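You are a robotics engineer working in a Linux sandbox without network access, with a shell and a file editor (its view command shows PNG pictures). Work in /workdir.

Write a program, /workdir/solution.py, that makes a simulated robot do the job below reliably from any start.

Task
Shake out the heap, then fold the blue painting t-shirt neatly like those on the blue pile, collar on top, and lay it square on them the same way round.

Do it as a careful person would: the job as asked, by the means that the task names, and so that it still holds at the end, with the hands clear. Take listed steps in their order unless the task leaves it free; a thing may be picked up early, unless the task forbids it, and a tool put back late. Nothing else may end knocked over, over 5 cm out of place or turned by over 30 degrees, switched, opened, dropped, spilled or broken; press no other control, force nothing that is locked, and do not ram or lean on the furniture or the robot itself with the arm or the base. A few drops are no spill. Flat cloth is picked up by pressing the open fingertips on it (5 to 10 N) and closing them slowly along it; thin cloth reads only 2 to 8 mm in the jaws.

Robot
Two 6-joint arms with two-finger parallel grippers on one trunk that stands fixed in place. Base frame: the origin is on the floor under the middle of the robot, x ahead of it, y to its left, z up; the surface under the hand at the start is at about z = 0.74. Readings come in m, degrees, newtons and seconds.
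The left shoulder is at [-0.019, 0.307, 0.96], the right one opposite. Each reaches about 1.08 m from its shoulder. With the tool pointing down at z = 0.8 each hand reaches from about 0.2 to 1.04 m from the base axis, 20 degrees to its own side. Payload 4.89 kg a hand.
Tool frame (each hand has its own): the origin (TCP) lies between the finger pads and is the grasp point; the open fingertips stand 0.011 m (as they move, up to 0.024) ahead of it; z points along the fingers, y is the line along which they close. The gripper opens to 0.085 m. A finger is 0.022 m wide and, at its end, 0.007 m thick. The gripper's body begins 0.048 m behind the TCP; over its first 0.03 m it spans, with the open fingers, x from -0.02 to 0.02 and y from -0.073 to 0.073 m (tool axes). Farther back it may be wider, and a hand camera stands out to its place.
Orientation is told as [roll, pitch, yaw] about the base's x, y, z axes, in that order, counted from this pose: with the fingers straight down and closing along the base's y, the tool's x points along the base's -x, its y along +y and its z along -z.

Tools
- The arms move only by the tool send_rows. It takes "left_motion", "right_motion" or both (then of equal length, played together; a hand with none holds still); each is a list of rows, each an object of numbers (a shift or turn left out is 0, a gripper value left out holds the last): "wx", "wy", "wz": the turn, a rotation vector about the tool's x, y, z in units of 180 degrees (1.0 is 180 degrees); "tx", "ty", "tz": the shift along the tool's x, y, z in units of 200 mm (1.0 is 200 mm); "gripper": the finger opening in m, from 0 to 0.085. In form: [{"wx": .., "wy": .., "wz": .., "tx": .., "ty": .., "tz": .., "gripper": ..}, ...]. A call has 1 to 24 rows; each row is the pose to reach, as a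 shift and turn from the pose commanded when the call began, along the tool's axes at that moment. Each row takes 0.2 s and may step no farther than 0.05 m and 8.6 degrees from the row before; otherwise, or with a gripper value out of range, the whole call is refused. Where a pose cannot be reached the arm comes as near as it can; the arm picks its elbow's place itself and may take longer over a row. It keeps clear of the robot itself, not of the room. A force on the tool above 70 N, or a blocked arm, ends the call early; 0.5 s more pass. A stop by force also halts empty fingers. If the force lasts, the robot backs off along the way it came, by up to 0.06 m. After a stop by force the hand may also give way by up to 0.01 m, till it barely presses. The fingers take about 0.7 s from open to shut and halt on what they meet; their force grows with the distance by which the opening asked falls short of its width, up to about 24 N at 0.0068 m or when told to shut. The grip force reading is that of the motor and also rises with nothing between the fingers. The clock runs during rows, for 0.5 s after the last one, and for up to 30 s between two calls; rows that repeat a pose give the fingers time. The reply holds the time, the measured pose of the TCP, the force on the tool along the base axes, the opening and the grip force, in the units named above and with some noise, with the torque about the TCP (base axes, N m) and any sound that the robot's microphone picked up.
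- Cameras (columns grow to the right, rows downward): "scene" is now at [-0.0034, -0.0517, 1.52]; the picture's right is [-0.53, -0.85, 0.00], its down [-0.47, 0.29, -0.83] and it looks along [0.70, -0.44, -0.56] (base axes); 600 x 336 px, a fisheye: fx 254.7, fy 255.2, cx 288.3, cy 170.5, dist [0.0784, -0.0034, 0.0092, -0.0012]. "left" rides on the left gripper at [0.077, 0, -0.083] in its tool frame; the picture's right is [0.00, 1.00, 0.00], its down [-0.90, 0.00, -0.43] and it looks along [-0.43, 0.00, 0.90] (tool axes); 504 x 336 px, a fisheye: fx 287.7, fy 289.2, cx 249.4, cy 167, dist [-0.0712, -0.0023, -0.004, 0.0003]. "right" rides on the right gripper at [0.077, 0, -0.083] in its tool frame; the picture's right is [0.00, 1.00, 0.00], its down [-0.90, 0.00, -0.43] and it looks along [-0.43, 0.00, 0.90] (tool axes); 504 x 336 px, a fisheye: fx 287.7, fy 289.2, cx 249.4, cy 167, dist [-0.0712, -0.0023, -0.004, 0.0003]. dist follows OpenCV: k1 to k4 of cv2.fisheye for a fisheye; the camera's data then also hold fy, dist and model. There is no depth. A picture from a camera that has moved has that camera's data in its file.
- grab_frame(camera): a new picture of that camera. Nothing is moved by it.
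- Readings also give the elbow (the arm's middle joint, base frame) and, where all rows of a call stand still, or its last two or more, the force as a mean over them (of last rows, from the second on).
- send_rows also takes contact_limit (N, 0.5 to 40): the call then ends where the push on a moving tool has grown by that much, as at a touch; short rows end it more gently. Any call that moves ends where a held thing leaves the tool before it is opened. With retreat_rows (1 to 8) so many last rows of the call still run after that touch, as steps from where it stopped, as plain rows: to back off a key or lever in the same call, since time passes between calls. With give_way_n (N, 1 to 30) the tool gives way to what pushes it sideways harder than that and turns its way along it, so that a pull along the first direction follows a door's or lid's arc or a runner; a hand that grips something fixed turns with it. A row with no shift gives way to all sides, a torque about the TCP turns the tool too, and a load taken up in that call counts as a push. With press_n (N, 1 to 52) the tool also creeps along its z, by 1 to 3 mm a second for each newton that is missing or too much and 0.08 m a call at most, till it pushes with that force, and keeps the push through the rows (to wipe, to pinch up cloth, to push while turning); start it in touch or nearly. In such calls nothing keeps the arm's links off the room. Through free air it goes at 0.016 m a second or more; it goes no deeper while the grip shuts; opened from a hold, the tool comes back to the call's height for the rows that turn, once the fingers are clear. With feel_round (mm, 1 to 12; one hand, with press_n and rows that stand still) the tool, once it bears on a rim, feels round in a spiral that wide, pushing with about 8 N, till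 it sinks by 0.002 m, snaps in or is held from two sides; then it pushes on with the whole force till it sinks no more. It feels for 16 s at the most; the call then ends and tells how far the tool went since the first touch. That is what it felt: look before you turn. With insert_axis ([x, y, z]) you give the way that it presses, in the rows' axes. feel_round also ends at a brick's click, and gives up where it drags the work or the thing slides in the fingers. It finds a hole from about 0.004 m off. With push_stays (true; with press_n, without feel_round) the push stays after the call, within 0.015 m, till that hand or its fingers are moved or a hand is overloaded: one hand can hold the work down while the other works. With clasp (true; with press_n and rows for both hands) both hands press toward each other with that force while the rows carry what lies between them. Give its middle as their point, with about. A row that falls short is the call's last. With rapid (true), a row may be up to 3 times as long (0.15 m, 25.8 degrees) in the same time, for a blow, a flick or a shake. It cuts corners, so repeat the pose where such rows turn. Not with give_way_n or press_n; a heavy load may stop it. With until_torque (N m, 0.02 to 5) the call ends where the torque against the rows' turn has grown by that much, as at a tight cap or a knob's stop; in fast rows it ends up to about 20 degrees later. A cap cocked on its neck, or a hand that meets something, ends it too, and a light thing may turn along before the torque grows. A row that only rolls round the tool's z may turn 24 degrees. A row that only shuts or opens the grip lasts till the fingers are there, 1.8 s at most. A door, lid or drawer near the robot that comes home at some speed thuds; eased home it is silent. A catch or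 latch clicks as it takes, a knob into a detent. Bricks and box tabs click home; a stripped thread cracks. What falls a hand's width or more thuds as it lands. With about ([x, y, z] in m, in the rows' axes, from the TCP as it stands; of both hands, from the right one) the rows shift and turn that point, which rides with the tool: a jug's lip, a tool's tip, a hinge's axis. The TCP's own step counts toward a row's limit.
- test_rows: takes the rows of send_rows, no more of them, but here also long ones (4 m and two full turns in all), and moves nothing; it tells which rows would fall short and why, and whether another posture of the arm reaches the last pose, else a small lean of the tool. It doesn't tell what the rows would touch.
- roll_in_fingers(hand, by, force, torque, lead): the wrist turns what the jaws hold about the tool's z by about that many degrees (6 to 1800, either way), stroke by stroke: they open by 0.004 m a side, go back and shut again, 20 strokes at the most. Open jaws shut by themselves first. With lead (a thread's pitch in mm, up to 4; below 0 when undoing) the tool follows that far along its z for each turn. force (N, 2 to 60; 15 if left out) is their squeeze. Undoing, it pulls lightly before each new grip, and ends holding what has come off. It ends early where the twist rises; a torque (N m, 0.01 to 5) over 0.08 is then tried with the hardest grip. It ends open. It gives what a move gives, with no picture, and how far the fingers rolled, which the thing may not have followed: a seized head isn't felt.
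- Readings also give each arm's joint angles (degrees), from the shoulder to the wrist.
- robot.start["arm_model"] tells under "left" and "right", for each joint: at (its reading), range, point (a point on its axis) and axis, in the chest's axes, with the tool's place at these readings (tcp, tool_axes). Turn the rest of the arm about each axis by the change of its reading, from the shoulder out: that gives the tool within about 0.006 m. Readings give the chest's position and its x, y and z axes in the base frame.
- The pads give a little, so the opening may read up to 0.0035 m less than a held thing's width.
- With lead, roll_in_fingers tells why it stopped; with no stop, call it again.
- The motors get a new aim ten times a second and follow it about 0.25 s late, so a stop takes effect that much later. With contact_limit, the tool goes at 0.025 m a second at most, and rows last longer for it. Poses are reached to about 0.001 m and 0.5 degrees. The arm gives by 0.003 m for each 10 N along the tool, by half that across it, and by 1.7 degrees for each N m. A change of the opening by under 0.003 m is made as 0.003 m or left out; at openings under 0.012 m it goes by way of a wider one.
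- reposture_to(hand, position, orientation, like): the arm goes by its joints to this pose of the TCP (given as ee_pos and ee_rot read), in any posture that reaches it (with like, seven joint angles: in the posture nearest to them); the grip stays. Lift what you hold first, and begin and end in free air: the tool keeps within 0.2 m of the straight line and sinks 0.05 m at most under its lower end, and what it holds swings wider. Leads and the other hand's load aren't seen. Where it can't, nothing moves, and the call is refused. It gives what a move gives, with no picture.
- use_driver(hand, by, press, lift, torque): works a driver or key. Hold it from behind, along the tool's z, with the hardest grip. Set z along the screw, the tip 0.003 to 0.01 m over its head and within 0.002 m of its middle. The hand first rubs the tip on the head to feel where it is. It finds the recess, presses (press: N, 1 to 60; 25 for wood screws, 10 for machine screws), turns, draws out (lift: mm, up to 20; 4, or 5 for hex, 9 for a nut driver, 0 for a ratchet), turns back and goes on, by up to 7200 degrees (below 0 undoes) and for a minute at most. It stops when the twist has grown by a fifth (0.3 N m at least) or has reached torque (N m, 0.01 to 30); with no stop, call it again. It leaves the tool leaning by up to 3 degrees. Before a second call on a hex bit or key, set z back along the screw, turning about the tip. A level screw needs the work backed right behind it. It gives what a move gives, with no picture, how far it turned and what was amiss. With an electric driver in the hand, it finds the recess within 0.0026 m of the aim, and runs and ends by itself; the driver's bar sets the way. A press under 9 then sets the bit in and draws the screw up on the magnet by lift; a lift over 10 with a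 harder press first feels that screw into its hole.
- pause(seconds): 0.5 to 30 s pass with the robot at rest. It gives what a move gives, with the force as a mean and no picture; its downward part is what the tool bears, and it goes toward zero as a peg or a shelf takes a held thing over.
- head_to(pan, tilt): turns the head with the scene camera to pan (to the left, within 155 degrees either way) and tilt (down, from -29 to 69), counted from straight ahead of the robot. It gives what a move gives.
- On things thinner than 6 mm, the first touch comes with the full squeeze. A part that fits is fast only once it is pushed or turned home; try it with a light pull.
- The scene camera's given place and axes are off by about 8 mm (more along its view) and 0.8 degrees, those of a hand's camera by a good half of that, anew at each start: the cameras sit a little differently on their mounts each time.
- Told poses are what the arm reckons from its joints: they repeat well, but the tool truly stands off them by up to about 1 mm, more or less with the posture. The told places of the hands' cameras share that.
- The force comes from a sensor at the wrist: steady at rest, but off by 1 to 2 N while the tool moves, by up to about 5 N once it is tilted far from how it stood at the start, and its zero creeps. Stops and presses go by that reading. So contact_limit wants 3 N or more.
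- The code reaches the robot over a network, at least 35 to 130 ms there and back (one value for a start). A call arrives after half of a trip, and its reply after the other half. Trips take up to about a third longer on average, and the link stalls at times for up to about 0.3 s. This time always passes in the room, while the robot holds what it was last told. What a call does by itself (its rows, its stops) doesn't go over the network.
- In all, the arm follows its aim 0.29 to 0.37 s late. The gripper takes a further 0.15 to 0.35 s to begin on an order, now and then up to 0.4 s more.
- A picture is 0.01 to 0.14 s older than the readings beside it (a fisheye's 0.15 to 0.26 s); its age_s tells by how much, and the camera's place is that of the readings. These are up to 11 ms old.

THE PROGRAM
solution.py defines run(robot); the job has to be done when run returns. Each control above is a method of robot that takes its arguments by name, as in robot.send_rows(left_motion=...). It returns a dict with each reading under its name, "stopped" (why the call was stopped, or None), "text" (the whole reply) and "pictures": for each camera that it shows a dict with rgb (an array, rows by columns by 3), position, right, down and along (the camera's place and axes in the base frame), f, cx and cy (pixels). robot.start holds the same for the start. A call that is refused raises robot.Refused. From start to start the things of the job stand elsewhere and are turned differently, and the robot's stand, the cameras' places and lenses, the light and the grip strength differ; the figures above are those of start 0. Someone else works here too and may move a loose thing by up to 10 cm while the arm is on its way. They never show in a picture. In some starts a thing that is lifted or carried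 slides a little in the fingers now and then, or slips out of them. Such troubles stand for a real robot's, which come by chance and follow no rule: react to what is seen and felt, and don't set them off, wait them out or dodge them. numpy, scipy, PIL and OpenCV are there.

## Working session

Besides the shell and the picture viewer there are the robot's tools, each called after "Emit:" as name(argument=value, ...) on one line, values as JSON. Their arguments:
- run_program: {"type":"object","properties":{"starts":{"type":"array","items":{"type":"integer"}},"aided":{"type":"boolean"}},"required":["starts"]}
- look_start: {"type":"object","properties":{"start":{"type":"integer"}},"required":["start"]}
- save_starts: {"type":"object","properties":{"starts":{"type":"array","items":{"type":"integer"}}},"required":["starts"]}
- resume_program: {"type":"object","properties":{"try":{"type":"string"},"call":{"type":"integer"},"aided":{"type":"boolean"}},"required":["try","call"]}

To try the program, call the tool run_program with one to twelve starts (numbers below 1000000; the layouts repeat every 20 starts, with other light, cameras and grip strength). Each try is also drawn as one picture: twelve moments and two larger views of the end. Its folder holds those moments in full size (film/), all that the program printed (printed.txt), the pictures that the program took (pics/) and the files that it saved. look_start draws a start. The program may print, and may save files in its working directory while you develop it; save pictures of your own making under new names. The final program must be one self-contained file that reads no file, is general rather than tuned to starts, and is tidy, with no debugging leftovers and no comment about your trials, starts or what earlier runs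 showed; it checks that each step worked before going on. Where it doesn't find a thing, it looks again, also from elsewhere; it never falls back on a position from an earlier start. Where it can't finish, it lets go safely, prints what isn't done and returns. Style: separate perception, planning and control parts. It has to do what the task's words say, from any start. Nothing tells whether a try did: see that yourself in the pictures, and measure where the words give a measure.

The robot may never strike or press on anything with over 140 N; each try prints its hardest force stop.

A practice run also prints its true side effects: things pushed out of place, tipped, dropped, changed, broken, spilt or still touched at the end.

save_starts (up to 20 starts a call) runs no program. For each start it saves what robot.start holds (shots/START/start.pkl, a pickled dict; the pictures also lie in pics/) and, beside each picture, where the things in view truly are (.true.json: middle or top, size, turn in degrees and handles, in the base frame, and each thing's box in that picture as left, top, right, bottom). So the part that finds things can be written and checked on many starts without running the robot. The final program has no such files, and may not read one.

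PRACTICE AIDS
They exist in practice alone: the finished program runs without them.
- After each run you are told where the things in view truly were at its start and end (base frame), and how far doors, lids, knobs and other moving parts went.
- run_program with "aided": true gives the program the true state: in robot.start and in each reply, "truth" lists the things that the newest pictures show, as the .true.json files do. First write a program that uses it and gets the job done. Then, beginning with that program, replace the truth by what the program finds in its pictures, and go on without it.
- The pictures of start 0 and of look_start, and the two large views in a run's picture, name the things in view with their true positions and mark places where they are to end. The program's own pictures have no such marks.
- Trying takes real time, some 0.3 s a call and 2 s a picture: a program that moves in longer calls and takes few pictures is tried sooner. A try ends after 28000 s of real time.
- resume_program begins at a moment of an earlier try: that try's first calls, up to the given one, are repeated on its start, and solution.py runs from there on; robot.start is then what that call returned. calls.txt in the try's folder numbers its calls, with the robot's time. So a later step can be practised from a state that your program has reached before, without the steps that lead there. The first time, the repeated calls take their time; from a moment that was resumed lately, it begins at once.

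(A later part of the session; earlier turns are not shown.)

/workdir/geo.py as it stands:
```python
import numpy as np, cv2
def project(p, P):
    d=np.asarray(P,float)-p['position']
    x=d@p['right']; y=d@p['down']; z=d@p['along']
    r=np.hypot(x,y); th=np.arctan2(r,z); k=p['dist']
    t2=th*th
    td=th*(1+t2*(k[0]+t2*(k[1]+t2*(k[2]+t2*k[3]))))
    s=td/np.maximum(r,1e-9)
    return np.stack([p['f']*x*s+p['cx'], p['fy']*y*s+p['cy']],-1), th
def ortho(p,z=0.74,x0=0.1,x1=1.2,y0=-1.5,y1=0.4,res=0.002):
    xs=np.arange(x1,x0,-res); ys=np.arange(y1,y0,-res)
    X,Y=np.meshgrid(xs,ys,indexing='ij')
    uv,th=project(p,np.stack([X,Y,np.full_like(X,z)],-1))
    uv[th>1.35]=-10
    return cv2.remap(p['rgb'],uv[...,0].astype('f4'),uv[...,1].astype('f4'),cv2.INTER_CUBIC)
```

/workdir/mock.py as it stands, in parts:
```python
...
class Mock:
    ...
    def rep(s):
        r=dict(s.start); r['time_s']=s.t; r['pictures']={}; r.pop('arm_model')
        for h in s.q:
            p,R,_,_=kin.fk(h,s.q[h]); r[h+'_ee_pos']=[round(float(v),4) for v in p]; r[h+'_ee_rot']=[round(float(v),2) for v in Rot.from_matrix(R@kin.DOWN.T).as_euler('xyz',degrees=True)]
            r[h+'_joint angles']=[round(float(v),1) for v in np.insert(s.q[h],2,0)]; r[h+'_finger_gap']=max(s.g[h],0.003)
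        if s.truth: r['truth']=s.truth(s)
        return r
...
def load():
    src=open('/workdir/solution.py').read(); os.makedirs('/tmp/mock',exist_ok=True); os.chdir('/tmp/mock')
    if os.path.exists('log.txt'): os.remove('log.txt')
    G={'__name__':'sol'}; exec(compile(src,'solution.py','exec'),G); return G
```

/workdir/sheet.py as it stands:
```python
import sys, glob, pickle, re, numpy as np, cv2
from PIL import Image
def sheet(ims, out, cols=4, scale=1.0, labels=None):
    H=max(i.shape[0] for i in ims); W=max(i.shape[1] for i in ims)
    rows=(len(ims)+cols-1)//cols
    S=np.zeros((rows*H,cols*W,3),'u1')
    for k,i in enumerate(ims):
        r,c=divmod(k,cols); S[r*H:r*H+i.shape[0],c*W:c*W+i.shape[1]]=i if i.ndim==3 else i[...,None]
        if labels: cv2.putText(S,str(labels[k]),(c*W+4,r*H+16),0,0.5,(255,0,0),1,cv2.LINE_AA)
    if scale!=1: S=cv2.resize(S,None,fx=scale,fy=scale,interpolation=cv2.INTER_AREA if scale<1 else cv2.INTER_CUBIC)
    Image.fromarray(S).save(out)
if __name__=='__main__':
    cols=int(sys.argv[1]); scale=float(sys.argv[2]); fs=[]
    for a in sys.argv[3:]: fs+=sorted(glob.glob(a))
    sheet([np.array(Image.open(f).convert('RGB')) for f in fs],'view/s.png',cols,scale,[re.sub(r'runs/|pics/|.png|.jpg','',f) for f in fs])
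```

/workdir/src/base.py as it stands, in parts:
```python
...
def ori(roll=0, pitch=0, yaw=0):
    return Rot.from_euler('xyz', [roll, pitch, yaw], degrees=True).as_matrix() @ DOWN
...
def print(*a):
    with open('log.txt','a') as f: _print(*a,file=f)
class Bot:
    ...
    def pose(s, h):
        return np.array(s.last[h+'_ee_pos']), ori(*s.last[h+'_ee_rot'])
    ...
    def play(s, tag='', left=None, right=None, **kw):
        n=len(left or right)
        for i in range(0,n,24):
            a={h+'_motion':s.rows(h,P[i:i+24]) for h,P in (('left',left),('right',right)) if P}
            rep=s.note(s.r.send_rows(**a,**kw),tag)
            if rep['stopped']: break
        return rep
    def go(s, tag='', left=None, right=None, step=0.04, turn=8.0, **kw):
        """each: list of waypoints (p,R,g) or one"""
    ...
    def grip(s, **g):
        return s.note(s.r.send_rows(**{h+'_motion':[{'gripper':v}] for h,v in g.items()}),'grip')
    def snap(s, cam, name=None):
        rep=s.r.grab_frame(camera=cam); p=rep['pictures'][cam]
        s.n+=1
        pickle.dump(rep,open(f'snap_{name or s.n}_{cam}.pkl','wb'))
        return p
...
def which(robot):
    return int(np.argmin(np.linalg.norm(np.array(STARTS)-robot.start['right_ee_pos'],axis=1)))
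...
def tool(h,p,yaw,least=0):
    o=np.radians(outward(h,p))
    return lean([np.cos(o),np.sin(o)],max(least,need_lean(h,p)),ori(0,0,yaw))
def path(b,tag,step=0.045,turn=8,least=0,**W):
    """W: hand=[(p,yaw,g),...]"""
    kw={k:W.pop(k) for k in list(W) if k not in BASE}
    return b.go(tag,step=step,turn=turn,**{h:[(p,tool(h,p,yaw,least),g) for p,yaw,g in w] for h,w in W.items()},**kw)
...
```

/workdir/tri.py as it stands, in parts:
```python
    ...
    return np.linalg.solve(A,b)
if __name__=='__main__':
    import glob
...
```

Emit:
run_program(starts=[0,1,2,3,5,4,9,11,13,16,18,19], aided=true)

```text
start 0: the program ran to its end; ended at 48 s after 22 calls; force stops 0; side effects: none; picture: runs/010_start0/film.png
truly, at the start (base frame, m): blue painting t-shirt middle [0.592, -0.39, 0.772], its own corners (two of the hem, then the upper outer ends) [[0.671, -0.384, 0.741], [0.599, -0.393, 0.741], [0.543, -0.291, 0.741], [0.647, -0.466, 0.741]], the middle of its top edge [0.508, -0.366, 0.745], 20% lying open; folded blue t-shirt middle [0.705, -0.018, 0.771], turned -97.0 degrees; folded blue t-shirt middle [0.715, -0.022, 0.75], turned -99.0 degrees
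truly, at the end (base frame, m): blue painting t-shirt middle [0.589, -0.492, 0.748], its own corners (two of the hem, then the upper outer ends) [[0.782, -0.627, 0.757], [0.752, -0.342, 0.766], [0.438, -0.366, 0.769], [0.495, -0.674, 0.77]], the middle of its top edge [0.54, -0.479, 0.742], 70% lying open; folded blue t-shirt middle [0.705, -0.018, 0.771], turned -97.0 degrees; folded blue t-shirt middle [0.715, -0.022, 0.75], turned -99.0 degrees

start 1: the program ran to its end; ended at 48 s after 22 calls; force stops 0; side effects: none; picture: runs/010_start1/film.png
truly, at the start (base frame, m): blue painting t-shirt middle [0.592, -0.39, 0.772], its own corners (two of the hem, then the upper outer ends) [[0.671, -0.384, 0.741], [0.599, -0.393, 0.741], [0.543, -0.291, 0.741], [0.647, -0.466, 0.741]], the middle of its top edge [0.508, -0.366, 0.745], 20% lying open; folded blue t-shirt middle [0.811, -0.124, 0.771], turned -88.0 degrees; folded blue t-shirt middle [0.821, -0.119, 0.75], turned -90.0 degrees
truly, at the end (base frame, m): blue painting t-shirt middle [0.576, -0.502, 0.75], its own corners (two of the hem, then the upper outer ends) [[0.783, -0.622, 0.751], [0.774, -0.34, 0.753], [0.411, -0.378, 0.76], [0.481, -0.675, 0.751]], the middle of its top edge [0.53, -0.479, 0.744], 73% lying open

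start 2: the program ran to its end; ended at 50 s after 22 calls; force stops 0; side effects: none; picture: runs/010_start2/film.png
truly, at the start (base frame, m): blue painting t-shirt middle [0.592, -0.39, 0.772], its own corners (two of the hem, then the upper outer ends) [[0.671, -0.384, 0.741], [0.599, -0.393, 0.741], [0.543, -0.291, 0.741], [0.647, -0.466, 0.741]], the middle of its top edge [0.508, -0.366, 0.745], 20% lying open
truly, at the end (base frame, m): blue painting t-shirt middle [0.592, -0.511, 0.748], its own corners (two of the hem, then the upper outer ends) [[0.82, -0.612, 0.763], [0.779, -0.336, 0.756], [0.433, -0.411, 0.762], [0.521, -0.726, 0.756]], the middle of its top edge [0.526, -0.5, 0.742], 74% lying open; folded blue t-shirt middle [0.788, -0.062, 0.771], turned -79.0 degrees

start 3: the program ran to its end; ended at 43 s after 22 calls; force stops 0; side effects: none; picture: runs/010_start3/film.png
truly, at the start (base frame, m): blue painting t-shirt middle [0.592, -0.39, 0.772], its own corners (two of the hem, then the upper outer ends) [[0.671, -0.384, 0.741], [0.599, -0.393, 0.741], [0.543, -0.291, 0.741], [0.647, -0.466, 0.741]], the middle of its top edge [0.508, -0.366, 0.745], 20% lying open; folded blue t-shirt middle [0.727, -0.118, 0.771], turned -80.0 degrees; folded blue t-shirt middle [0.739, -0.106, 0.75], turned -83.0 degrees
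truly, at the end (base frame, m): blue painting t-shirt middle [0.592, -0.503, 0.748], its own corners (two of the hem, then the upper outer ends) [[0.784, -0.628, 0.758], [0.789, -0.331, 0.758], [0.444, -0.391, 0.778], [0.476, -0.681, 0.745]], the middle of its top edge [0.537, -0.496, 0.742], 71% lying open; folded blue t-shirt middle [0.727, -0.118, 0.771], turned -80.0 degrees; folded blue t-shirt middle [0.739, -0.106, 0.75], turned -83.0 degrees

start 5: the program ran to its end; ended at 48 s after 22 calls; force stops 0; side effects: none; picture: runs/010_start5/film.png
truly, at the start (base frame, m): blue painting t-shirt middle [0.592, -0.39, 0.772], its own corners (two of the hem, then the upper outer ends) [[0.671, -0.384, 0.741], [0.599, -0.393, 0.741], [0.543, -0.291, 0.741], [0.647, -0.466, 0.741]], the middle of its top edge [0.508, -0.366, 0.745], 20% lying open
truly, at the end (base frame, m): blue painting t-shirt middle [0.568, -0.511, 0.748], its own corners (two of the hem, then the upper outer ends) [[0.784, -0.632, 0.756], [0.753, -0.332, 0.751], [0.411, -0.395, 0.753], [0.473, -0.668, 0.767]], the middle of its top edge [0.533, -0.502, 0.742], 72% lying open; folded blue t-shirt middle [0.75, -0.061, 0.771], turned -84.0 degrees; folded blue t-shirt middle [0.762, -0.053, 0.75], turned -87.0 degrees

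start 4: the program ran to its end; ended at 51 s after 22 calls; force stops 0; side effects: none; picture: runs/010_start4/film.png
truly, at the start (base frame, m): blue painting t-shirt middle [0.598, -0.369, 0.772], its own corners (two of the hem, then the upper outer ends) [[0.519, -0.376, 0.741], [0.591, -0.367, 0.741], [0.647, -0.468, 0.741], [0.543, -0.294, 0.741]], the middle of its top edge [0.682, -0.394, 0.745], 20% lying open; folded blue t-shirt middle [0.663, -0.058, 0.771], turned -105.0 degrees; folded blue t-shirt middle [0.672, -0.058, 0.75], turned -108.0 degrees
truly, at the end (base frame, m): blue painting t-shirt middle [0.588, -0.506, 0.749], its own corners (two of the hem, then the upper outer ends) [[0.787, -0.337, 0.75], [0.804, -0.613, 0.763], [0.468, -0.684, 0.741], [0.457, -0.413, 0.773]], the middle of its top edge [0.535, -0.507, 0.742], 74% lying open; folded blue t-shirt middle [0.663, -0.058, 0.771], turned -105.0 degrees; folded blue t-shirt middle [0.672, -0.058, 0.75], turned -108.0 degrees

start 9: the program ran to its end; ended at 46 s after 22 calls; force stops 0; side effects: none; picture: runs/010_start9/film.png
truly, at the start (base frame, m): blue painting t-shirt middle [0.598, -0.369, 0.772], its own corners (two of the hem, then the upper outer ends) [[0.519, -0.376, 0.741], [0.591, -0.367, 0.741], [0.647, -0.468, 0.741], [0.543, -0.294, 0.741]], the middle of its top edge [0.682, -0.394, 0.745], 20% lying open; folded blue t-shirt middle [0.659, -0.066, 0.771], turned -79.0 degrees
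truly, at the end (base frame, m): blue painting t-shirt middle [0.596, -0.508, 0.748], its own corners (two of the hem, then the upper outer ends) [[0.783, -0.338, 0.754], [0.823, -0.624, 0.753], [0.482, -0.669, 0.776], [0.463, -0.319, 0.755]], the middle of its top edge [0.548, -0.508, 0.742], 78% lying open; folded blue t-shirt middle [0.659, -0.066, 0.771], turned -79.0 degrees; folded blue t-shirt middle [0.669, -0.054, 0.75], turned -82.0 degrees

start 11: the program ran to its end; ended at 47 s after 22 calls; force stops 0; side effects: none; picture: runs/010_start11/film.png
truly, at the start (base frame, m): blue painting t-shirt middle [0.598, -0.369, 0.772], its own corners (two of the hem, then the upper outer ends) [[0.519, -0.376, 0.741], [0.591, -0.367, 0.741], [0.647, -0.468, 0.741], [0.543, -0.294, 0.741]], the middle of its top edge [0.682, -0.394, 0.745], 20% lying open; folded blue t-shirt middle [0.662, -0.036, 0.771], turned -95.0 degrees; folded blue t-shirt middle [0.672, -0.038, 0.75], turned -98.0 degrees
truly, at the end (base frame, m): blue painting t-shirt middle [0.562, -0.495, 0.749], its own corners (two of the hem, then the upper outer ends) [[0.742, -0.344, 0.754], [0.783, -0.629, 0.747], [0.469, -0.673, 0.743], [0.448, -0.294, 0.756]], the middle of its top edge [0.463, -0.48, 0.742], 79% lying open; folded blue t-shirt middle [0.662, -0.036, 0.771], turned -95.0 degrees; folded blue t-shirt middle [0.672, -0.038, 0.75], turned -98.0 degrees

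start 13: the program ran to its end; ended at 58 s after 22 calls; force stops 0; side effects: none; picture: runs/010_start13/film.png
truly, at the start (base frame, m): blue painting t-shirt middle [0.598, -0.369, 0.772], its own corners (two of the hem, then the upper outer ends) [[0.519, -0.376, 0.741], [0.591, -0.367, 0.741], [0.647, -0.468, 0.741], [0.543, -0.294, 0.741]], the middle of its top edge [0.682, -0.394, 0.745], 20% lying open; folded blue t-shirt middle [0.655, -0.052, 0.771], turned -97.0 degrees; folded blue t-shirt middle [0.664, -0.056, 0.75], turned -100.0 degrees
truly, at the end (base frame, m): blue painting t-shirt middle [0.58, -0.493, 0.747], its own corners (two of the hem, then the upper outer ends) [[0.788, -0.338, 0.758], [0.806, -0.619, 0.758], [0.479, -0.72, 0.744], [0.466, -0.278, 0.746]], the middle of its top edge [0.445, -0.488, 0.755], 86% lying open; folded blue t-shirt middle [0.655, -0.052, 0.771], turned -97.0 degrees; folded blue t-shirt middle [0.664, -0.056, 0.75], turned -100.0 degrees

start 16: the program ran to its end; ended at 45 s after 22 calls; force stops 0; side effects: none; picture: runs/010_start16/film.png
truly, at the start (base frame, m): blue painting t-shirt middle [0.598, -0.369, 0.772], its own corners (two of the hem, then the upper outer ends) [[0.519, -0.376, 0.741], [0.591, -0.367, 0.741], [0.647, -0.468, 0.741], [0.543, -0.294, 0.741]], the middle of its top edge [0.682, -0.394, 0.745], 20% lying open; folded blue t-shirt middle [0.781, -0.004, 0.771], turned -91.0 degrees; folded blue t-shirt middle [0.791, -0.001, 0.75], turned -93.0 degrees
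truly, at the end (base frame, m): blue painting t-shirt middle [0.592, -0.511, 0.749], its own corners (two of the hem, then the upper outer ends) [[0.774, -0.345, 0.751], [0.822, -0.622, 0.75], [0.478, -0.66, 0.746], [0.448, -0.332, 0.759]], the middle of its top edge [0.553, -0.528, 0.742], 72% lying open; folded blue t-shirt middle [0.781, -0.004, 0.771], turned -91.0 degrees

start 18: the program ran to its end; ended at 49 s after 22 calls; force stops 0; side effects: none; picture: runs/010_start18/film.png
truly, at the start (base frame, m): blue painting t-shirt middle [0.598, -0.369, 0.772], its own corners (two of the hem, then the upper outer ends) [[0.519, -0.376, 0.741], [0.591, -0.367, 0.741], [0.647, -0.468, 0.741], [0.543, -0.294, 0.741]], the middle of its top edge [0.682, -0.394, 0.745], 20% lying open; folded blue t-shirt middle [0.695, -0.127, 0.771], turned -79.0 degrees; folded blue t-shirt middle [0.706, -0.115, 0.75], turned -81.0 degrees
truly, at the end (base frame, m): blue painting t-shirt middle [0.568, -0.493, 0.75], its own corners (two of the hem, then the upper outer ends) [[0.758, -0.344, 0.754], [0.789, -0.633, 0.751], [0.453, -0.68, 0.75], [0.431, -0.36, 0.765]], the middle of its top edge [0.458, -0.482, 0.755], 73% lying open; folded blue t-shirt middle [0.695, -0.127, 0.771], turned -79.0 degrees; folded blue t-shirt middle [0.706, -0.115, 0.75], turned -81.0 degrees

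start 19: the program ran to its end; ended at 46 s after 22 calls; force stops 0; side effects: none; picture: runs/010_start19/film.png
truly, at the start (base frame, m): blue painting t-shirt middle [0.598, -0.369, 0.772], its own corners (two of the hem, then the upper outer ends) [[0.519, -0.376, 0.741], [0.591, -0.367, 0.741], [0.647, -0.468, 0.741], [0.543, -0.294, 0.741]], the middle of its top edge [0.682, -0.394, 0.745], 20% lying open; folded blue t-shirt middle [0.769, -0.134, 0.771], turned -76.0 degrees; folded blue t-shirt middle [0.779, -0.121, 0.75], turned -78.0 degrees
truly, at the end (base frame, m): blue painting t-shirt middle [0.587, -0.499, 0.748], its own corners (two of the hem, then the upper outer ends) [[0.792, -0.338, 0.75], [0.805, -0.605, 0.758], [0.476, -0.719, 0.747], [0.472, -0.332, 0.771]], the middle of its top edge [0.515, -0.491, 0.742], 78% lying open; folded blue t-shirt middle [0.769, -0.134, 0.771], turned -76.0 degrees; folded blue t-shirt middle [0.779, -0.121, 0.75], turned -78.0 degrees
```

```bash
cd /workdir; for d in runs/010*; do echo $d $(stat -c %y $d/solution.py | cut -c12-19) $(tail -2 $d/log.txt | head -1 | cut -c1-14) $(grep -c EXTRA $d/log.txt) $(grep ' press ' $d/log.txt | grep -o ' g0[0-9.]* [0-9.]*'); done
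```

```text
runs/010_start0 09:52:52 [47.6s/548] aw 4 g0.0032 21.8 g0.0073 2.3 g0.0027 10.0 g0.0027 4.6
runs/010_start1 09:51:55 [47.6s/589] aw 4 g0.0032 21.7 g0.0036 20.0 g0.0029 6.8 g0.0087 3.7
runs/010_start11 09:51:57 [46.8s/564] aw 4 g0.0032 41.0 g0.0032 28.3 g0.0021 11.2 g0.0021 7.8
runs/010_start13 09:51:55 [58.0s/640] aw 4 g0.0036 28.9 g0.0029 43.8 g0.0023 7.8 g0.0021 13.0
runs/010_start16 09:52:54 [45.2s/490] aw 4 g0.0032 23.4 g0.0032 25.6 g0.0032 3.9 g0.0024 11.0
runs/010_start18 09:52:54 [48.8s/540] aw 4 g0.0036 21.6 g0.0032 27.0 g0.002 23.8 g0.002 5.1
runs/010_start19 09:52:52 [45.7s/496] aw 4 g0.0032 23.5 g0.0032 28.6 g0.0028 6.5 g0.0018 16.2
runs/010_start2 09:52:52 [49.5s/550] aw 4 g0.0027 32.5 g0.0035 31.3 g0.0019 10.6 g0.0024 34.1
runs/010_start3 09:51:56 [42.9s/563] aw 4 g0.0029 30.4 g0.0036 24.7 g0.0025 15.8 g0.0029 5.8
runs/010_start4 09:52:52 [50.5s/536] aw 4 g0.0068 3.0 g0.0032 26.0 g0.0028 7.6 g0.002 21.0
runs/010_start5 09:51:56 [47.8s/633] aw 4 g0.0032 27.8 g0.0036 36.9 g0.0027 6.4 g0.0024 9.9
runs/010_start9 09:51:52 [45.6s/556] aw 4 g0.0031 34.5 g0.0031 33.6 g0.0023 35.8 g0.002 38.8
```

```bash
cd /workdir; cat > oview.py <<'E'
import sys, glob, pickle, re, numpy as np
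from geo import *; from sheet import sheet
def oview(fs,cols=6,box=(0.3,0.9,-0.8,-0.2),res=0.002,out='view/s.png',z=0.743,gain=1.3):
    ims=[]
    for f in fs:
        p=next(iter(pickle.load(open(f,'rb'))['pictures'].values()))
        ims.append(np.clip(ortho(p,z,*box,res)*gain,0,255).astype('u1'))
    sheet(ims,out,cols,1,[re.sub(r'runs/|snap_|.pkl|start','',f) for f in fs])
if __name__=='__main__':
    fs=[]
    for a in sys.argv[3:]: fs+=sorted(glob.glob(a))
    oview(fs,int(sys.argv[1]),res=float(sys.argv[2]))
E
python3 oview.py 6 0.002 'runs/010*/snap_a_right.pkl' 'runs/010*/snap_b_right.pkl'; cat runs/010_start13/log.txt | grep -v own | cut -c1-230
```

```text
start 13
[1.2s/1] head stop: None l: [0.5565, -0.0691, 1.0257] [0.1, 0.0, 0.0] F[0.0, -0.1, -0.2] g0.0853 0.1 r: [0.4728, -0.5249, 1.0319] [0.0, -0.1, 0.0] F[0.1, 0.1, 0.0] g0.0853 0.1 []
[3.0s/3] hover stop: None l: [0.5427, -0.2839, 0.8949] [0.1, 0.1, -90.0] F[-0.2, 0.1, -0.2] g0.0351 0.0 r: [0.6453, -0.4662, 0.8941] [0.2, 0.0, 50.1] F[0.4, -0.9, 0.1] g0.0356 0.0 []
[13.1s/196] press stop: None l: [0.5432, -0.2848, 0.7662] [0.4, -0.4, -89.8] F[0.7, -0.1, 6.7] g0.0036 28.9 r: [0.6466, -0.4673, 0.7663] [-0.2, 0.2, 50.2] F[-0.7, 0.1, 7.7] g0.0029 43.8 []
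     EXTRA {'left_mean force': [0.87, -0.15, 6.87], 'right_mean force': [-0.83, -0.34, 6.86]} [46.5, 62.9, 0.0, 49.1, 112.5, 90.0, -43.3] [-17.7, 33.0, 0.0, 109.0, 142.1, 90.2, -67.9]
[16.0s/266] lift stop: None l: [0.4819, -0.207, 1.1268] [-0.5, 0.2, -110.0] F[0.5, -0.6, -0.8] g0.0031 28.5 r: [0.5198, -0.6347, 1.1266] [0.3, 0.0, 29.9] F[-0.2, 0.4, -0.6] g0.0023 43.4 []
[17.9s/304] shake stop: None l: [0.4818, -0.207, 1.1273] [-0.5, 0.2, -110.0] F[0.9, -0.8, -0.4] g0.0031 28.3 r: [0.5201, -0.6355, 1.1259] [0.3, 0.0, 29.9] F[-0.2, 0.1, -0.3] g0.0023 42.9 []
[22.2s/380] lay stop: None l: [0.6775, -0.2874, 0.7846] [7.3, -3.1, -110.4] F[-0.6, -0.5, 0.4] g0.0031 28.7 r: [0.7227, -0.7146, 0.786] [-0.1, -0.2, 29.5] F[-0.3, -0.6, 0.5] g0.0023 43.7 []
[23.8s/401] grip stop: None l: [0.6772, -0.2874, 0.785] [7.3, -3.1, -110.4] F[-0.2, -0.1, 0.2] g0.0403 0.1 r: [0.7223, -0.7149, 0.7859] [-0.1, -0.2, 30.0] F[0.0, -0.7, 0.3] g0.0403 0.0 []
     EXTRA {'left_mean force': [-0.24, -0.1, 0.31], 'right_mean force': [-0.11, -0.67, 0.43]} [40.6, 74.5, 0.0, 24.7, 107.1, 89.6, -69.6] [-34.7, 44.6, 0.0, 82.3, 127.0, 89.9, -64.7]
[26.2s/419] away stop: None l: [0.4993, -0.1008, 1.0995] [0.2, -0.1, -0.1] F[0.1, -0.3, -0.2] g0.0853 0.1 r: [0.501, -0.4983, 1.1504] [0.0, -0.2, -0.3] F[-0.1, -0.4, 0.0] g0.0848 0.0 []
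hem [ 0.383 -0.414  0.743] [ 0.448 -0.722  0.745] 11.916780965795397
[28.6s/423] hover stop: None l: [0.3837, -0.4139, 0.8645] [0.1, 0.0, -32.8] F[1.0, -0.1, 0.1] g0.0403 0.0 r: [0.4471, -0.7227, 0.8648] [0.1, 0.2, 57.1] F[0.1, -0.2, 0.3] g0.04 0.1 []
[47.1s/587] press stop: None l: [0.3835, -0.4147, 0.7629] [0.0, -0.1, -33.3] F[-0.1, 0.7, 6.4] g0.0023 7.8 r: [0.4489, -0.7213, 0.7642] [0.0, 0.0, 56.6] F[-1.1, 0.2, 7.9] g0.0021 13.0 []
     EXTRA {'left_mean force': [-0.22, 0.83, 6.72], 'right_mean force': [-1.28, 0.37, 6.8]} [60.2, 71.6, 0.0, 31.5, 103.2, 90.0, 26.9] [-53.6, 24.8, 0.0, 125.3, 150.1, 90.0, -110.2]
[50.1s/606] lift stop: None l: [0.3981, -0.3228, 1.1665] [-3.1, -8.4, -36.7] F[0.3, 0.3, 0.1] g0.0029 8.0 r: [0.441, -0.6172, 1.1668] [0.0, 0.0, 53.4] F[0.0, -0.1, -0.1] g0.0021 13.1 []
[54.3s/627] lay stop: None l: [0.7382, -0.3339, 0.7804] [-2.0, -30.1, -36.6] F[-0.8, 0.0, 1.1] g0.0023 9.0 r: [0.7821, -0.6269, 0.7805] [0.2, 0.1, 52.9] F[-0.5, -0.3, 0.5] g0.0021 13.1 []
[55.9s/634] grip stop: None l: [0.7382, -0.3341, 0.7802] [-2.0, -30.1, -36.7] F[-0.9, 0.4, 1.4] g0.0403 0.1 r: [0.7819, -0.6271, 0.7806] [0.2, 0.1, 52.9] F[0.0, -0.5, 0.5] g0.04 0.0 []
     EXTRA {'left_mean force': [-1.07, 0.32, 1.22], 'right_mean force': [-0.28, -0.44, 0.45]} [40.4, 79.4, 0.0, 25.1, 134.7, 89.9, 3.2] [-26.3, 48.1, 0.0, 76.3, 124.1, 90.0, -79.2]
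[58.0s/640] away stop: None l: [0.4987, -0.1013, 1.1013] [0.0, 0.0, 0.2] F[0.4, 0.0, 0.1] g0.0853 0.1 r: [0.5292, -0.4992, 1.1491] [-0.2, -0.4, 0.0] F[0.1, -0.8, -0.2] g0.0853 0.1 []
```

View /workdir/view/s.png

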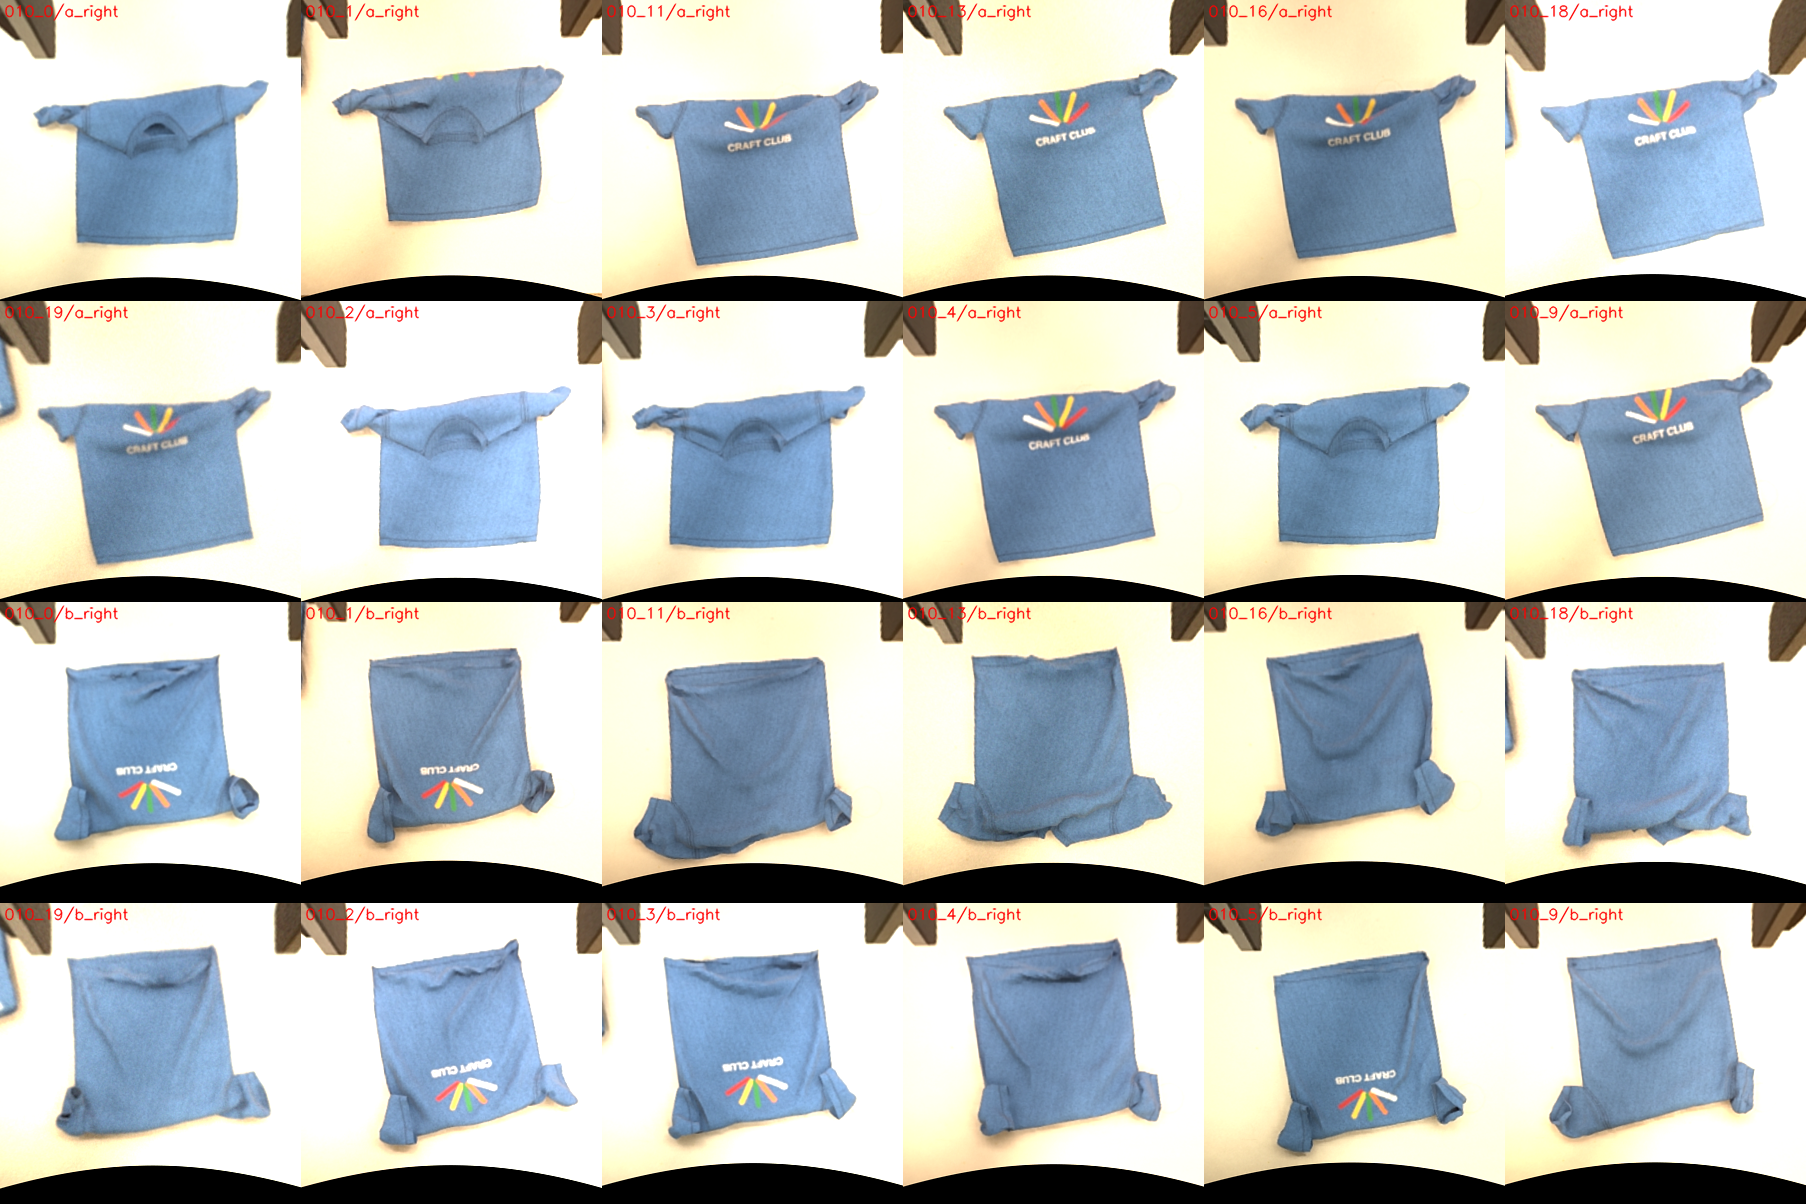

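```bash
cd /workdir; python3 oview.py 3 0.001 'runs/010_start0/snap_a_right.pkl' 'runs/010_start13/snap_a_right.pkl' 'runs/010_start13/snap_b_right.pkl'; cp view/s.png view/s1.png; python3 sheet.py 3 1 'runs/010_start13/pics/0[0-3][1-9]_scene.png' 'runs/010_start13/pics/0[1-3]0_scene.png'; grep -A2 "lift\|lay" runs/010_start13/log.txt | grep own; grep -h -B2 "press" runs/010_start{0,3,9,16}/log.txt | grep -v own | cut -c1-20
```

```text
     own [[0.459, -0.31, 0.797], [0.513, -0.602, 0.818], [0.522, -0.634, 1.101], [0.476, -0.222, 1.103]] neck [0.514, -0.423, 0.993] open 0.17 top 1.12 {}
     own [[0.383, -0.413, 0.743], [0.448, -0.722, 0.745], [0.725, -0.713, 0.761], [0.674, -0.305, 0.762]] neck [0.613, -0.514, 0.743] open 0.71 top 0.787 {}
     own [[0.402, -0.327, 1.147], [0.446, -0.611, 1.155], [0.375, -0.668, 0.822], [0.329, -0.327, 0.838]] neck [0.405, -0.472, 0.742] open 0.18 top 1.16 {}
     own [[0.748, -0.343, 0.765], [0.787, -0.62, 0.769], [0.479, -0.72, 0.744], [0.466, -0.278, 0.746]] neck [0.445, -0.488, 0.755] open 0.8 top 0.783 {}
[12.7s/176] press st
--
[35.9s/469] press st
--
[8.9s/112] press sto
--
[32.5s/451] press st
--
[9.8s/122] press sto
--
[34.0s/428] press st
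--
[8.1s/73] press stop
--
[33.0s/369] press st
```

View /workdir/view/s1.png

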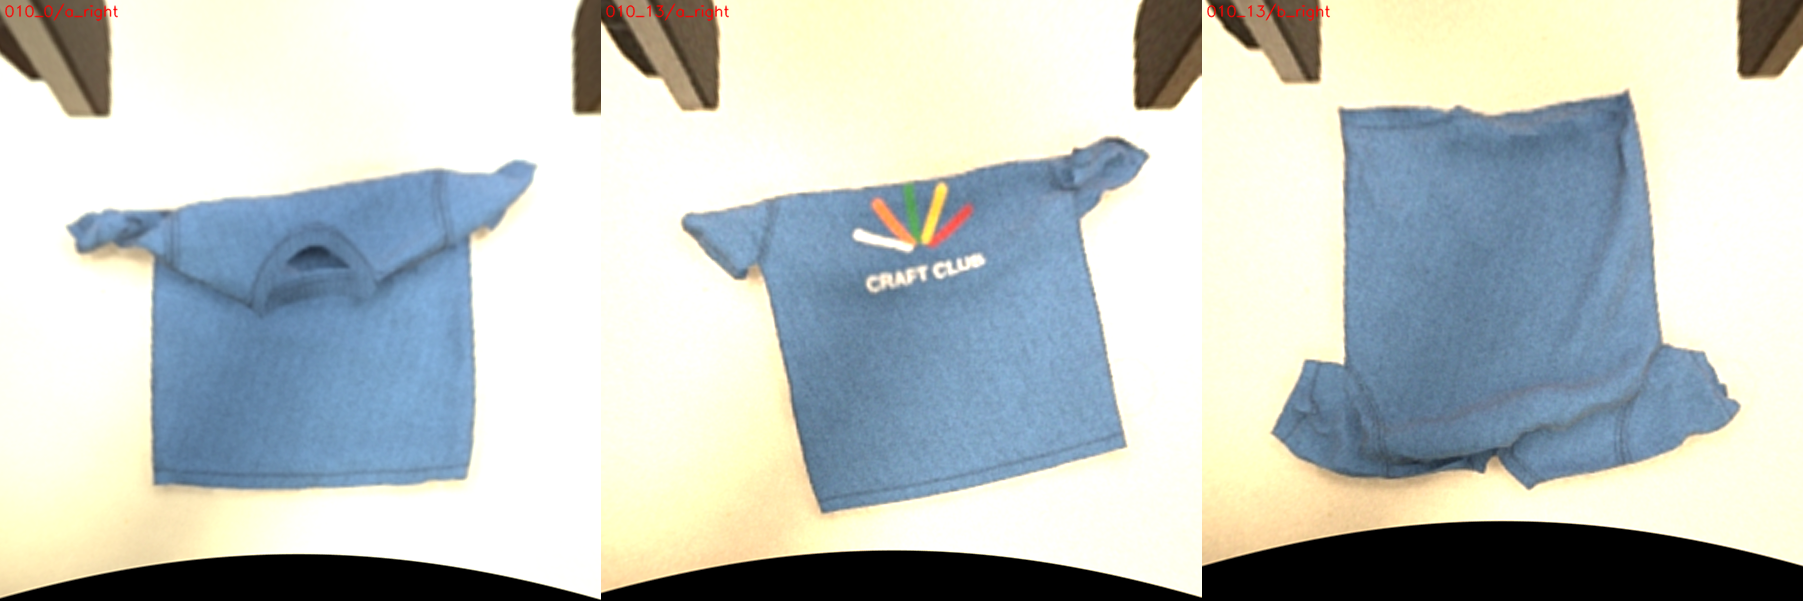

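View /workdir/view/s.png

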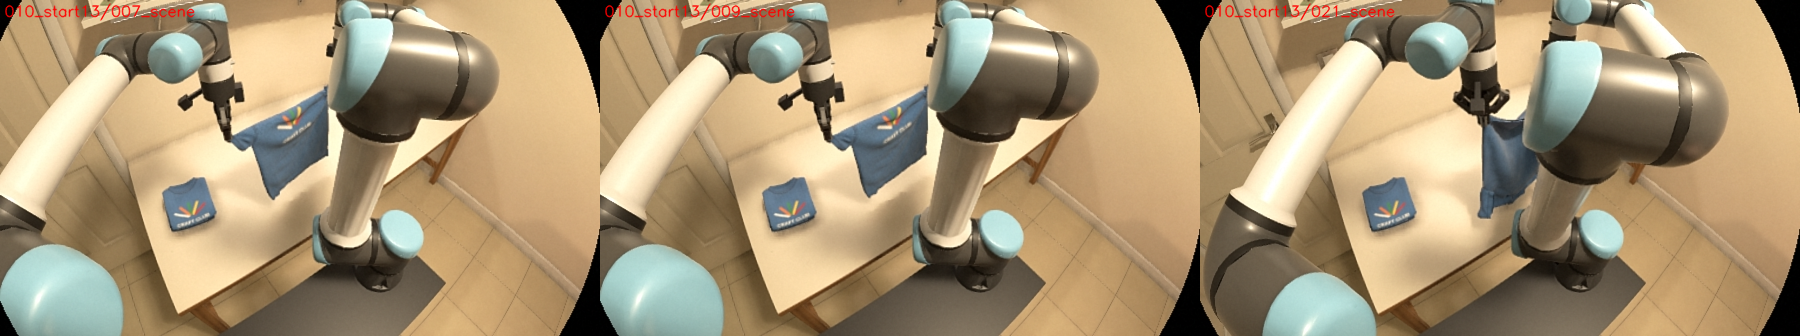

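```bash
cd /workdir; cat >> src/base.py <<'E'
def tipd(g): return 0.024-(0.057-np.sqrt(0.057**2-(g/2-0.005)**2))
def pinch3(b,w=0.04,hover=0.07,z=0.0,force=7,mode=0,via=None,**G):
    P={}
    for h,(p,yaw) in G.items():
        tip=np.array([p[0],p[1],0.7415+z]); R=tool(h,tip+[0,0,0.02],yaw)
        P[h]=(tip-R[:,2]*(tipd(w) if force else 0.024)+[0,0,0.011*abs(R[2,0])+(w/2+0.007)*abs(R[2,1])],R)
    b.go('hover',step=0.12,turn=22,rapid=True,**{h:(p+[0,0,hover],R,w) for h,(p,R) in P.items()})
    b.go('down',step=0.04,**{h:[(p+[0,0,0.01],R,w),(p,R,w)] for h,(p,R) in P.items()})
    P={h:b.pose(h) for h in G}; kw=dict(press_n=force) if force else {}
    if mode==0: return b.play('press',**kw,**{h:[(p,R,w),(p,R,0.0)] for h,(p,R) in P.items()})
    gs=[w,w*.8,w*.6,w*.4,w*.2,0,0,0]
    return b.play('press',**kw,**{h:[(p+R[:,0]*0.0006*(i%2),R,g) for i,g in enumerate(gs)] for h,(p,R) in P.items()})
def wrap(a,c=0,m=180): return (a-c+m/2)%m-m/2+c
def heading(v): return np.degrees(np.arctan2(v[1],v[0]))
def at(p,z): return np.array([p[0],p[1],z])
def look(b,name,c=(0.58,-0.5),left=False,g=0.085):
    W={}
    for h in (['left','right'] if left else ['right']):
        p,R=b.pose(h); e=[0.5,-0.05,1.1] if h=='left' else [c[0]-0.04,c[1],1.15]
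        W[h]=[(p+[0,0,0.06],R,None),(e,ori(),g)]
    b.go('look',step=0.12,turn=22,rapid=True,**W); b.snap('right',name)
def shirt_frame(b):
    t=truth(b); own=np.array(t['own_corners']); o=(own[0]+own[1])[:2]/2; u=(own[1]-own[0])[:2]; u/=np.linalg.norm(u)
    v=np.array([-u[1],u[0]]); v*=np.sign(v@(np.array(t['neck'][:2])-o)); return o,u,v,own,np.array(t['neck'])
def stage1(b,mode=0,tent=False):
    own=np.array(truth(b)['own_corners']); t1=own[2][1]>own[3][1]
    if t1: L=([0.545,-0.293],-40); R=([0.648,-0.477],75)
    else:  L=([0.543,-0.284],-80); R=([0.646,-0.467],-40)
    pinch3(b,w=0.035,hover=0.13,left=L,right=R,mode=mode)
    yl,yr=L[1]-20,R[1]-20
    d=np.array([0.1,-0.995,0]); half=0.218
    C=[np.array([0.5,-0.42,1.12]),np.array([0.37,-0.46,1.10]),np.array([0.43,-0.49,1.02])]
    C+=[np.array([0.60,-0.50,0.885]),np.array([0.575,-0.50,0.86]),np.array([0.52,-0.50,0.785])] if tent else [np.array([0.68,-0.50,0.785])]
    path(b,'lay',left=[([*L[0],0.9],L[1],None)]+[(c-d*half,yl,None) for c in C],right=[([*R[0],0.9],R[1],None)]+[(c+d*half,yr,None) for c in C])
    b.grip(left=0.04,right=0.04)
    look(b,'a',left=True)
def foldpt(b,p,q,yaw,height,mode,w=0.035,h='right',zend=0.772):
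    pinch3(b,w=w,hover=0.05,mode=mode,**{h:(p,yaw)})
    p=np.array(p[:2]); q=np.array(q[:2])
    path(b,'fold',step=0.035,**{h:[(at(p+(q-p)*s,0.765+height*f),yaw,None) for s,f in ((0.15,0.55),(0.4,1),(0.65,1),(0.9,0.5))]+[(at(q,zend),yaw,None)]})
    b.grip(**{h:0.03})
    P,R=b.pose(h); b.go('up',**{h:(P+[0,0,0.05],R,None)},step=0.05)
E
cat > e.py <<'E'
ORDER=[0,1,2,3,5,6,9,18,4,11,13,16]
def run(robot):
    b=Bot(robot); k=which(robot); j=ORDER.index(k); print('start',k,j); mode=j%2
    stage1(b,mode,tent=j in (6,7))
    o,u,v,own,neck=shirt_frame(b); yv=wrap(heading(v)-90); yu=wrap(heading(u)-90)
    if j<6:
        n=neck[:2]+v*0.005
        if j==5:
            path(b,'to',right=[(at(n,0.83),yu,0.0),(at(n,0.768),yu,0.0)])
            b.go('drag',right=(at(n+v*0.24,0.766),None,None),step=0.03,press_n=3)
        else:
            if j==0: pinch3(b,w=0.03,right=(n,yv),mode=0)
            if j==1: pinch3(b,w=0.03,right=(n,yv),force=0,z=0.002,mode=1)
            if j==2: pinch3(b,w=0.04,right=(n,yu),force=0,z=0.002,mode=0)
            if j==3: pinch3(b,w=0.04,right=(n,yu),force=0,z=0.0005,mode=1)
            if j==4: pinch3(b,w=0.05,right=(n+v*0.01,yv),force=0,z=0.004,mode=0)
            y=yu if j in (2,3) else yv
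            path(b,'unfold',step=0.035,right=[(at(n+v*0.04,0.82),y,None),(at(n+v*0.13,0.87),y,None),(at(n+v*0.22,0.83),y,None),(at(n+v*0.28,0.775),y,None)])
            b.grip(right=0.04)
        look(b,'b',c=(0.62,-0.5))
    elif j<8:
        s=np.sign(u[1]); n=neck[:2]-v*0.012
        a,c=n+u*s*0.09,n-u*s*0.09
        pinch3(b,w=0.04,left=(a,wrap(yv,-60)),right=(c,wrap(yv,60)),mode=mode)
        m=np.array([0.76,-0.42]); 
        path(b,'drag',left=[(at(a,0.86),wrap(yv,-60),None),(at(m+u*s*0.09,0.80),wrap(yv,-60),None),(at(m+u*s*0.09+v*0.02,0.775),wrap(yv,-60),None)],right=[(at(c,0.86),wrap(yv,60),None),(at(m-u*s*0.09,0.80),wrap(yv,60),None),(at(m-u*s*0.09+v*0.02,0.775),wrap(yv,60),None)])
        b.grip(left=0.04,right=0.04); look(b,'b',left=True)
    else:
        a,c=(own[1],own[0]) if own[1][1]>own[0][1] else (own[0],own[1])
        hy=wrap(heading(c-a)+90); yl=hy-[45,90][j//2%2]; yr=hy+[45,90][j//2%2]
        pinch3(b,left=(a,yl),right=(c,yr),hover=0.1,mode=mode)
        half=np.linalg.norm(a-c)/2+[0,0.004][j%2]; d=np.array([0.15,-0.989,0]); yl+=8-hy; yr+=8-hy
        C=[np.array([0.52,-0.48,1.0]),np.array([0.45,-0.45,1.26]),np.array([0.33,-0.46,1.235]),np.array([0.41,-0.49,1.17]),np.array([0.60,-0.49,1.02]),np.array([0.83,-0.43,0.78])]
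        path(b,'lay',left=[(c-d*half,yl,None) for c in C],right=[(c+d*half,yr,None) for c in C])
        b.grip(left=0.04,right=0.04); look(b,'b',left=True,c=(0.6,-0.47))
    o,u,v,own,neck=shirt_frame(b); print('flat',[((p[:2]-o)@u,(p[:2]-o)@v) for p in list(own)+[neck]])
    if (neck[:2]-o)@v<0.38: return
    yv=wrap(heading(v)-90); yu=wrap(heading(u)-90)
    for side in (0,1):
        for idx in ([2+side,side] if (j//2)%2==0 else [side,2+side]):
            p=np.array(truth(b)['own_corners'][idx][:2]); s=(p-o)@u
            if abs(s)<0.11: continue
            q=p-u*2*(s-np.sign(s)*0.085)
            foldpt(b,p,q,yu if j%3==0 else yv,0.6*(abs(s)-0.085),mode)
            b.snap('right',f'n{side}{idx}')
        look(b,'cd'[side],c=o+v*0.22)
E
cat src/base.py e.py > solution.py
cat > m.py <<'E'
import mock, json, sys
for k in (0,1,6,9,4,13):
  G=mock.load()
  def truth(m):
    t=json.load(open(f'/workdir/shots/{k}/pics/000_scene.true.json'))['things']
    if m.n>4:
        t[0]['own_corners']=[[0.39,-0.37,.74],[0.41,-0.68,.74],[0.66,-0.28,.74],[0.7,-0.71,.74]]; t[0]['neck']=[0.57 if k!=9 else 0.63,-0.5,0.74]
    if m.n>11: t[0]['neck']=[0.83,-0.5,0.74]
    return t
  print('==',k); m=mock.Mock(k,truth); G['run'](m); print(m.t)
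E
python3 m.py
```

```text
== 0
54.8
== 1
62.80000000000002
== 6
20.400000000000002
== 9
55.2
== 4
61.20000000000001
== 13
61.60000000000001
```

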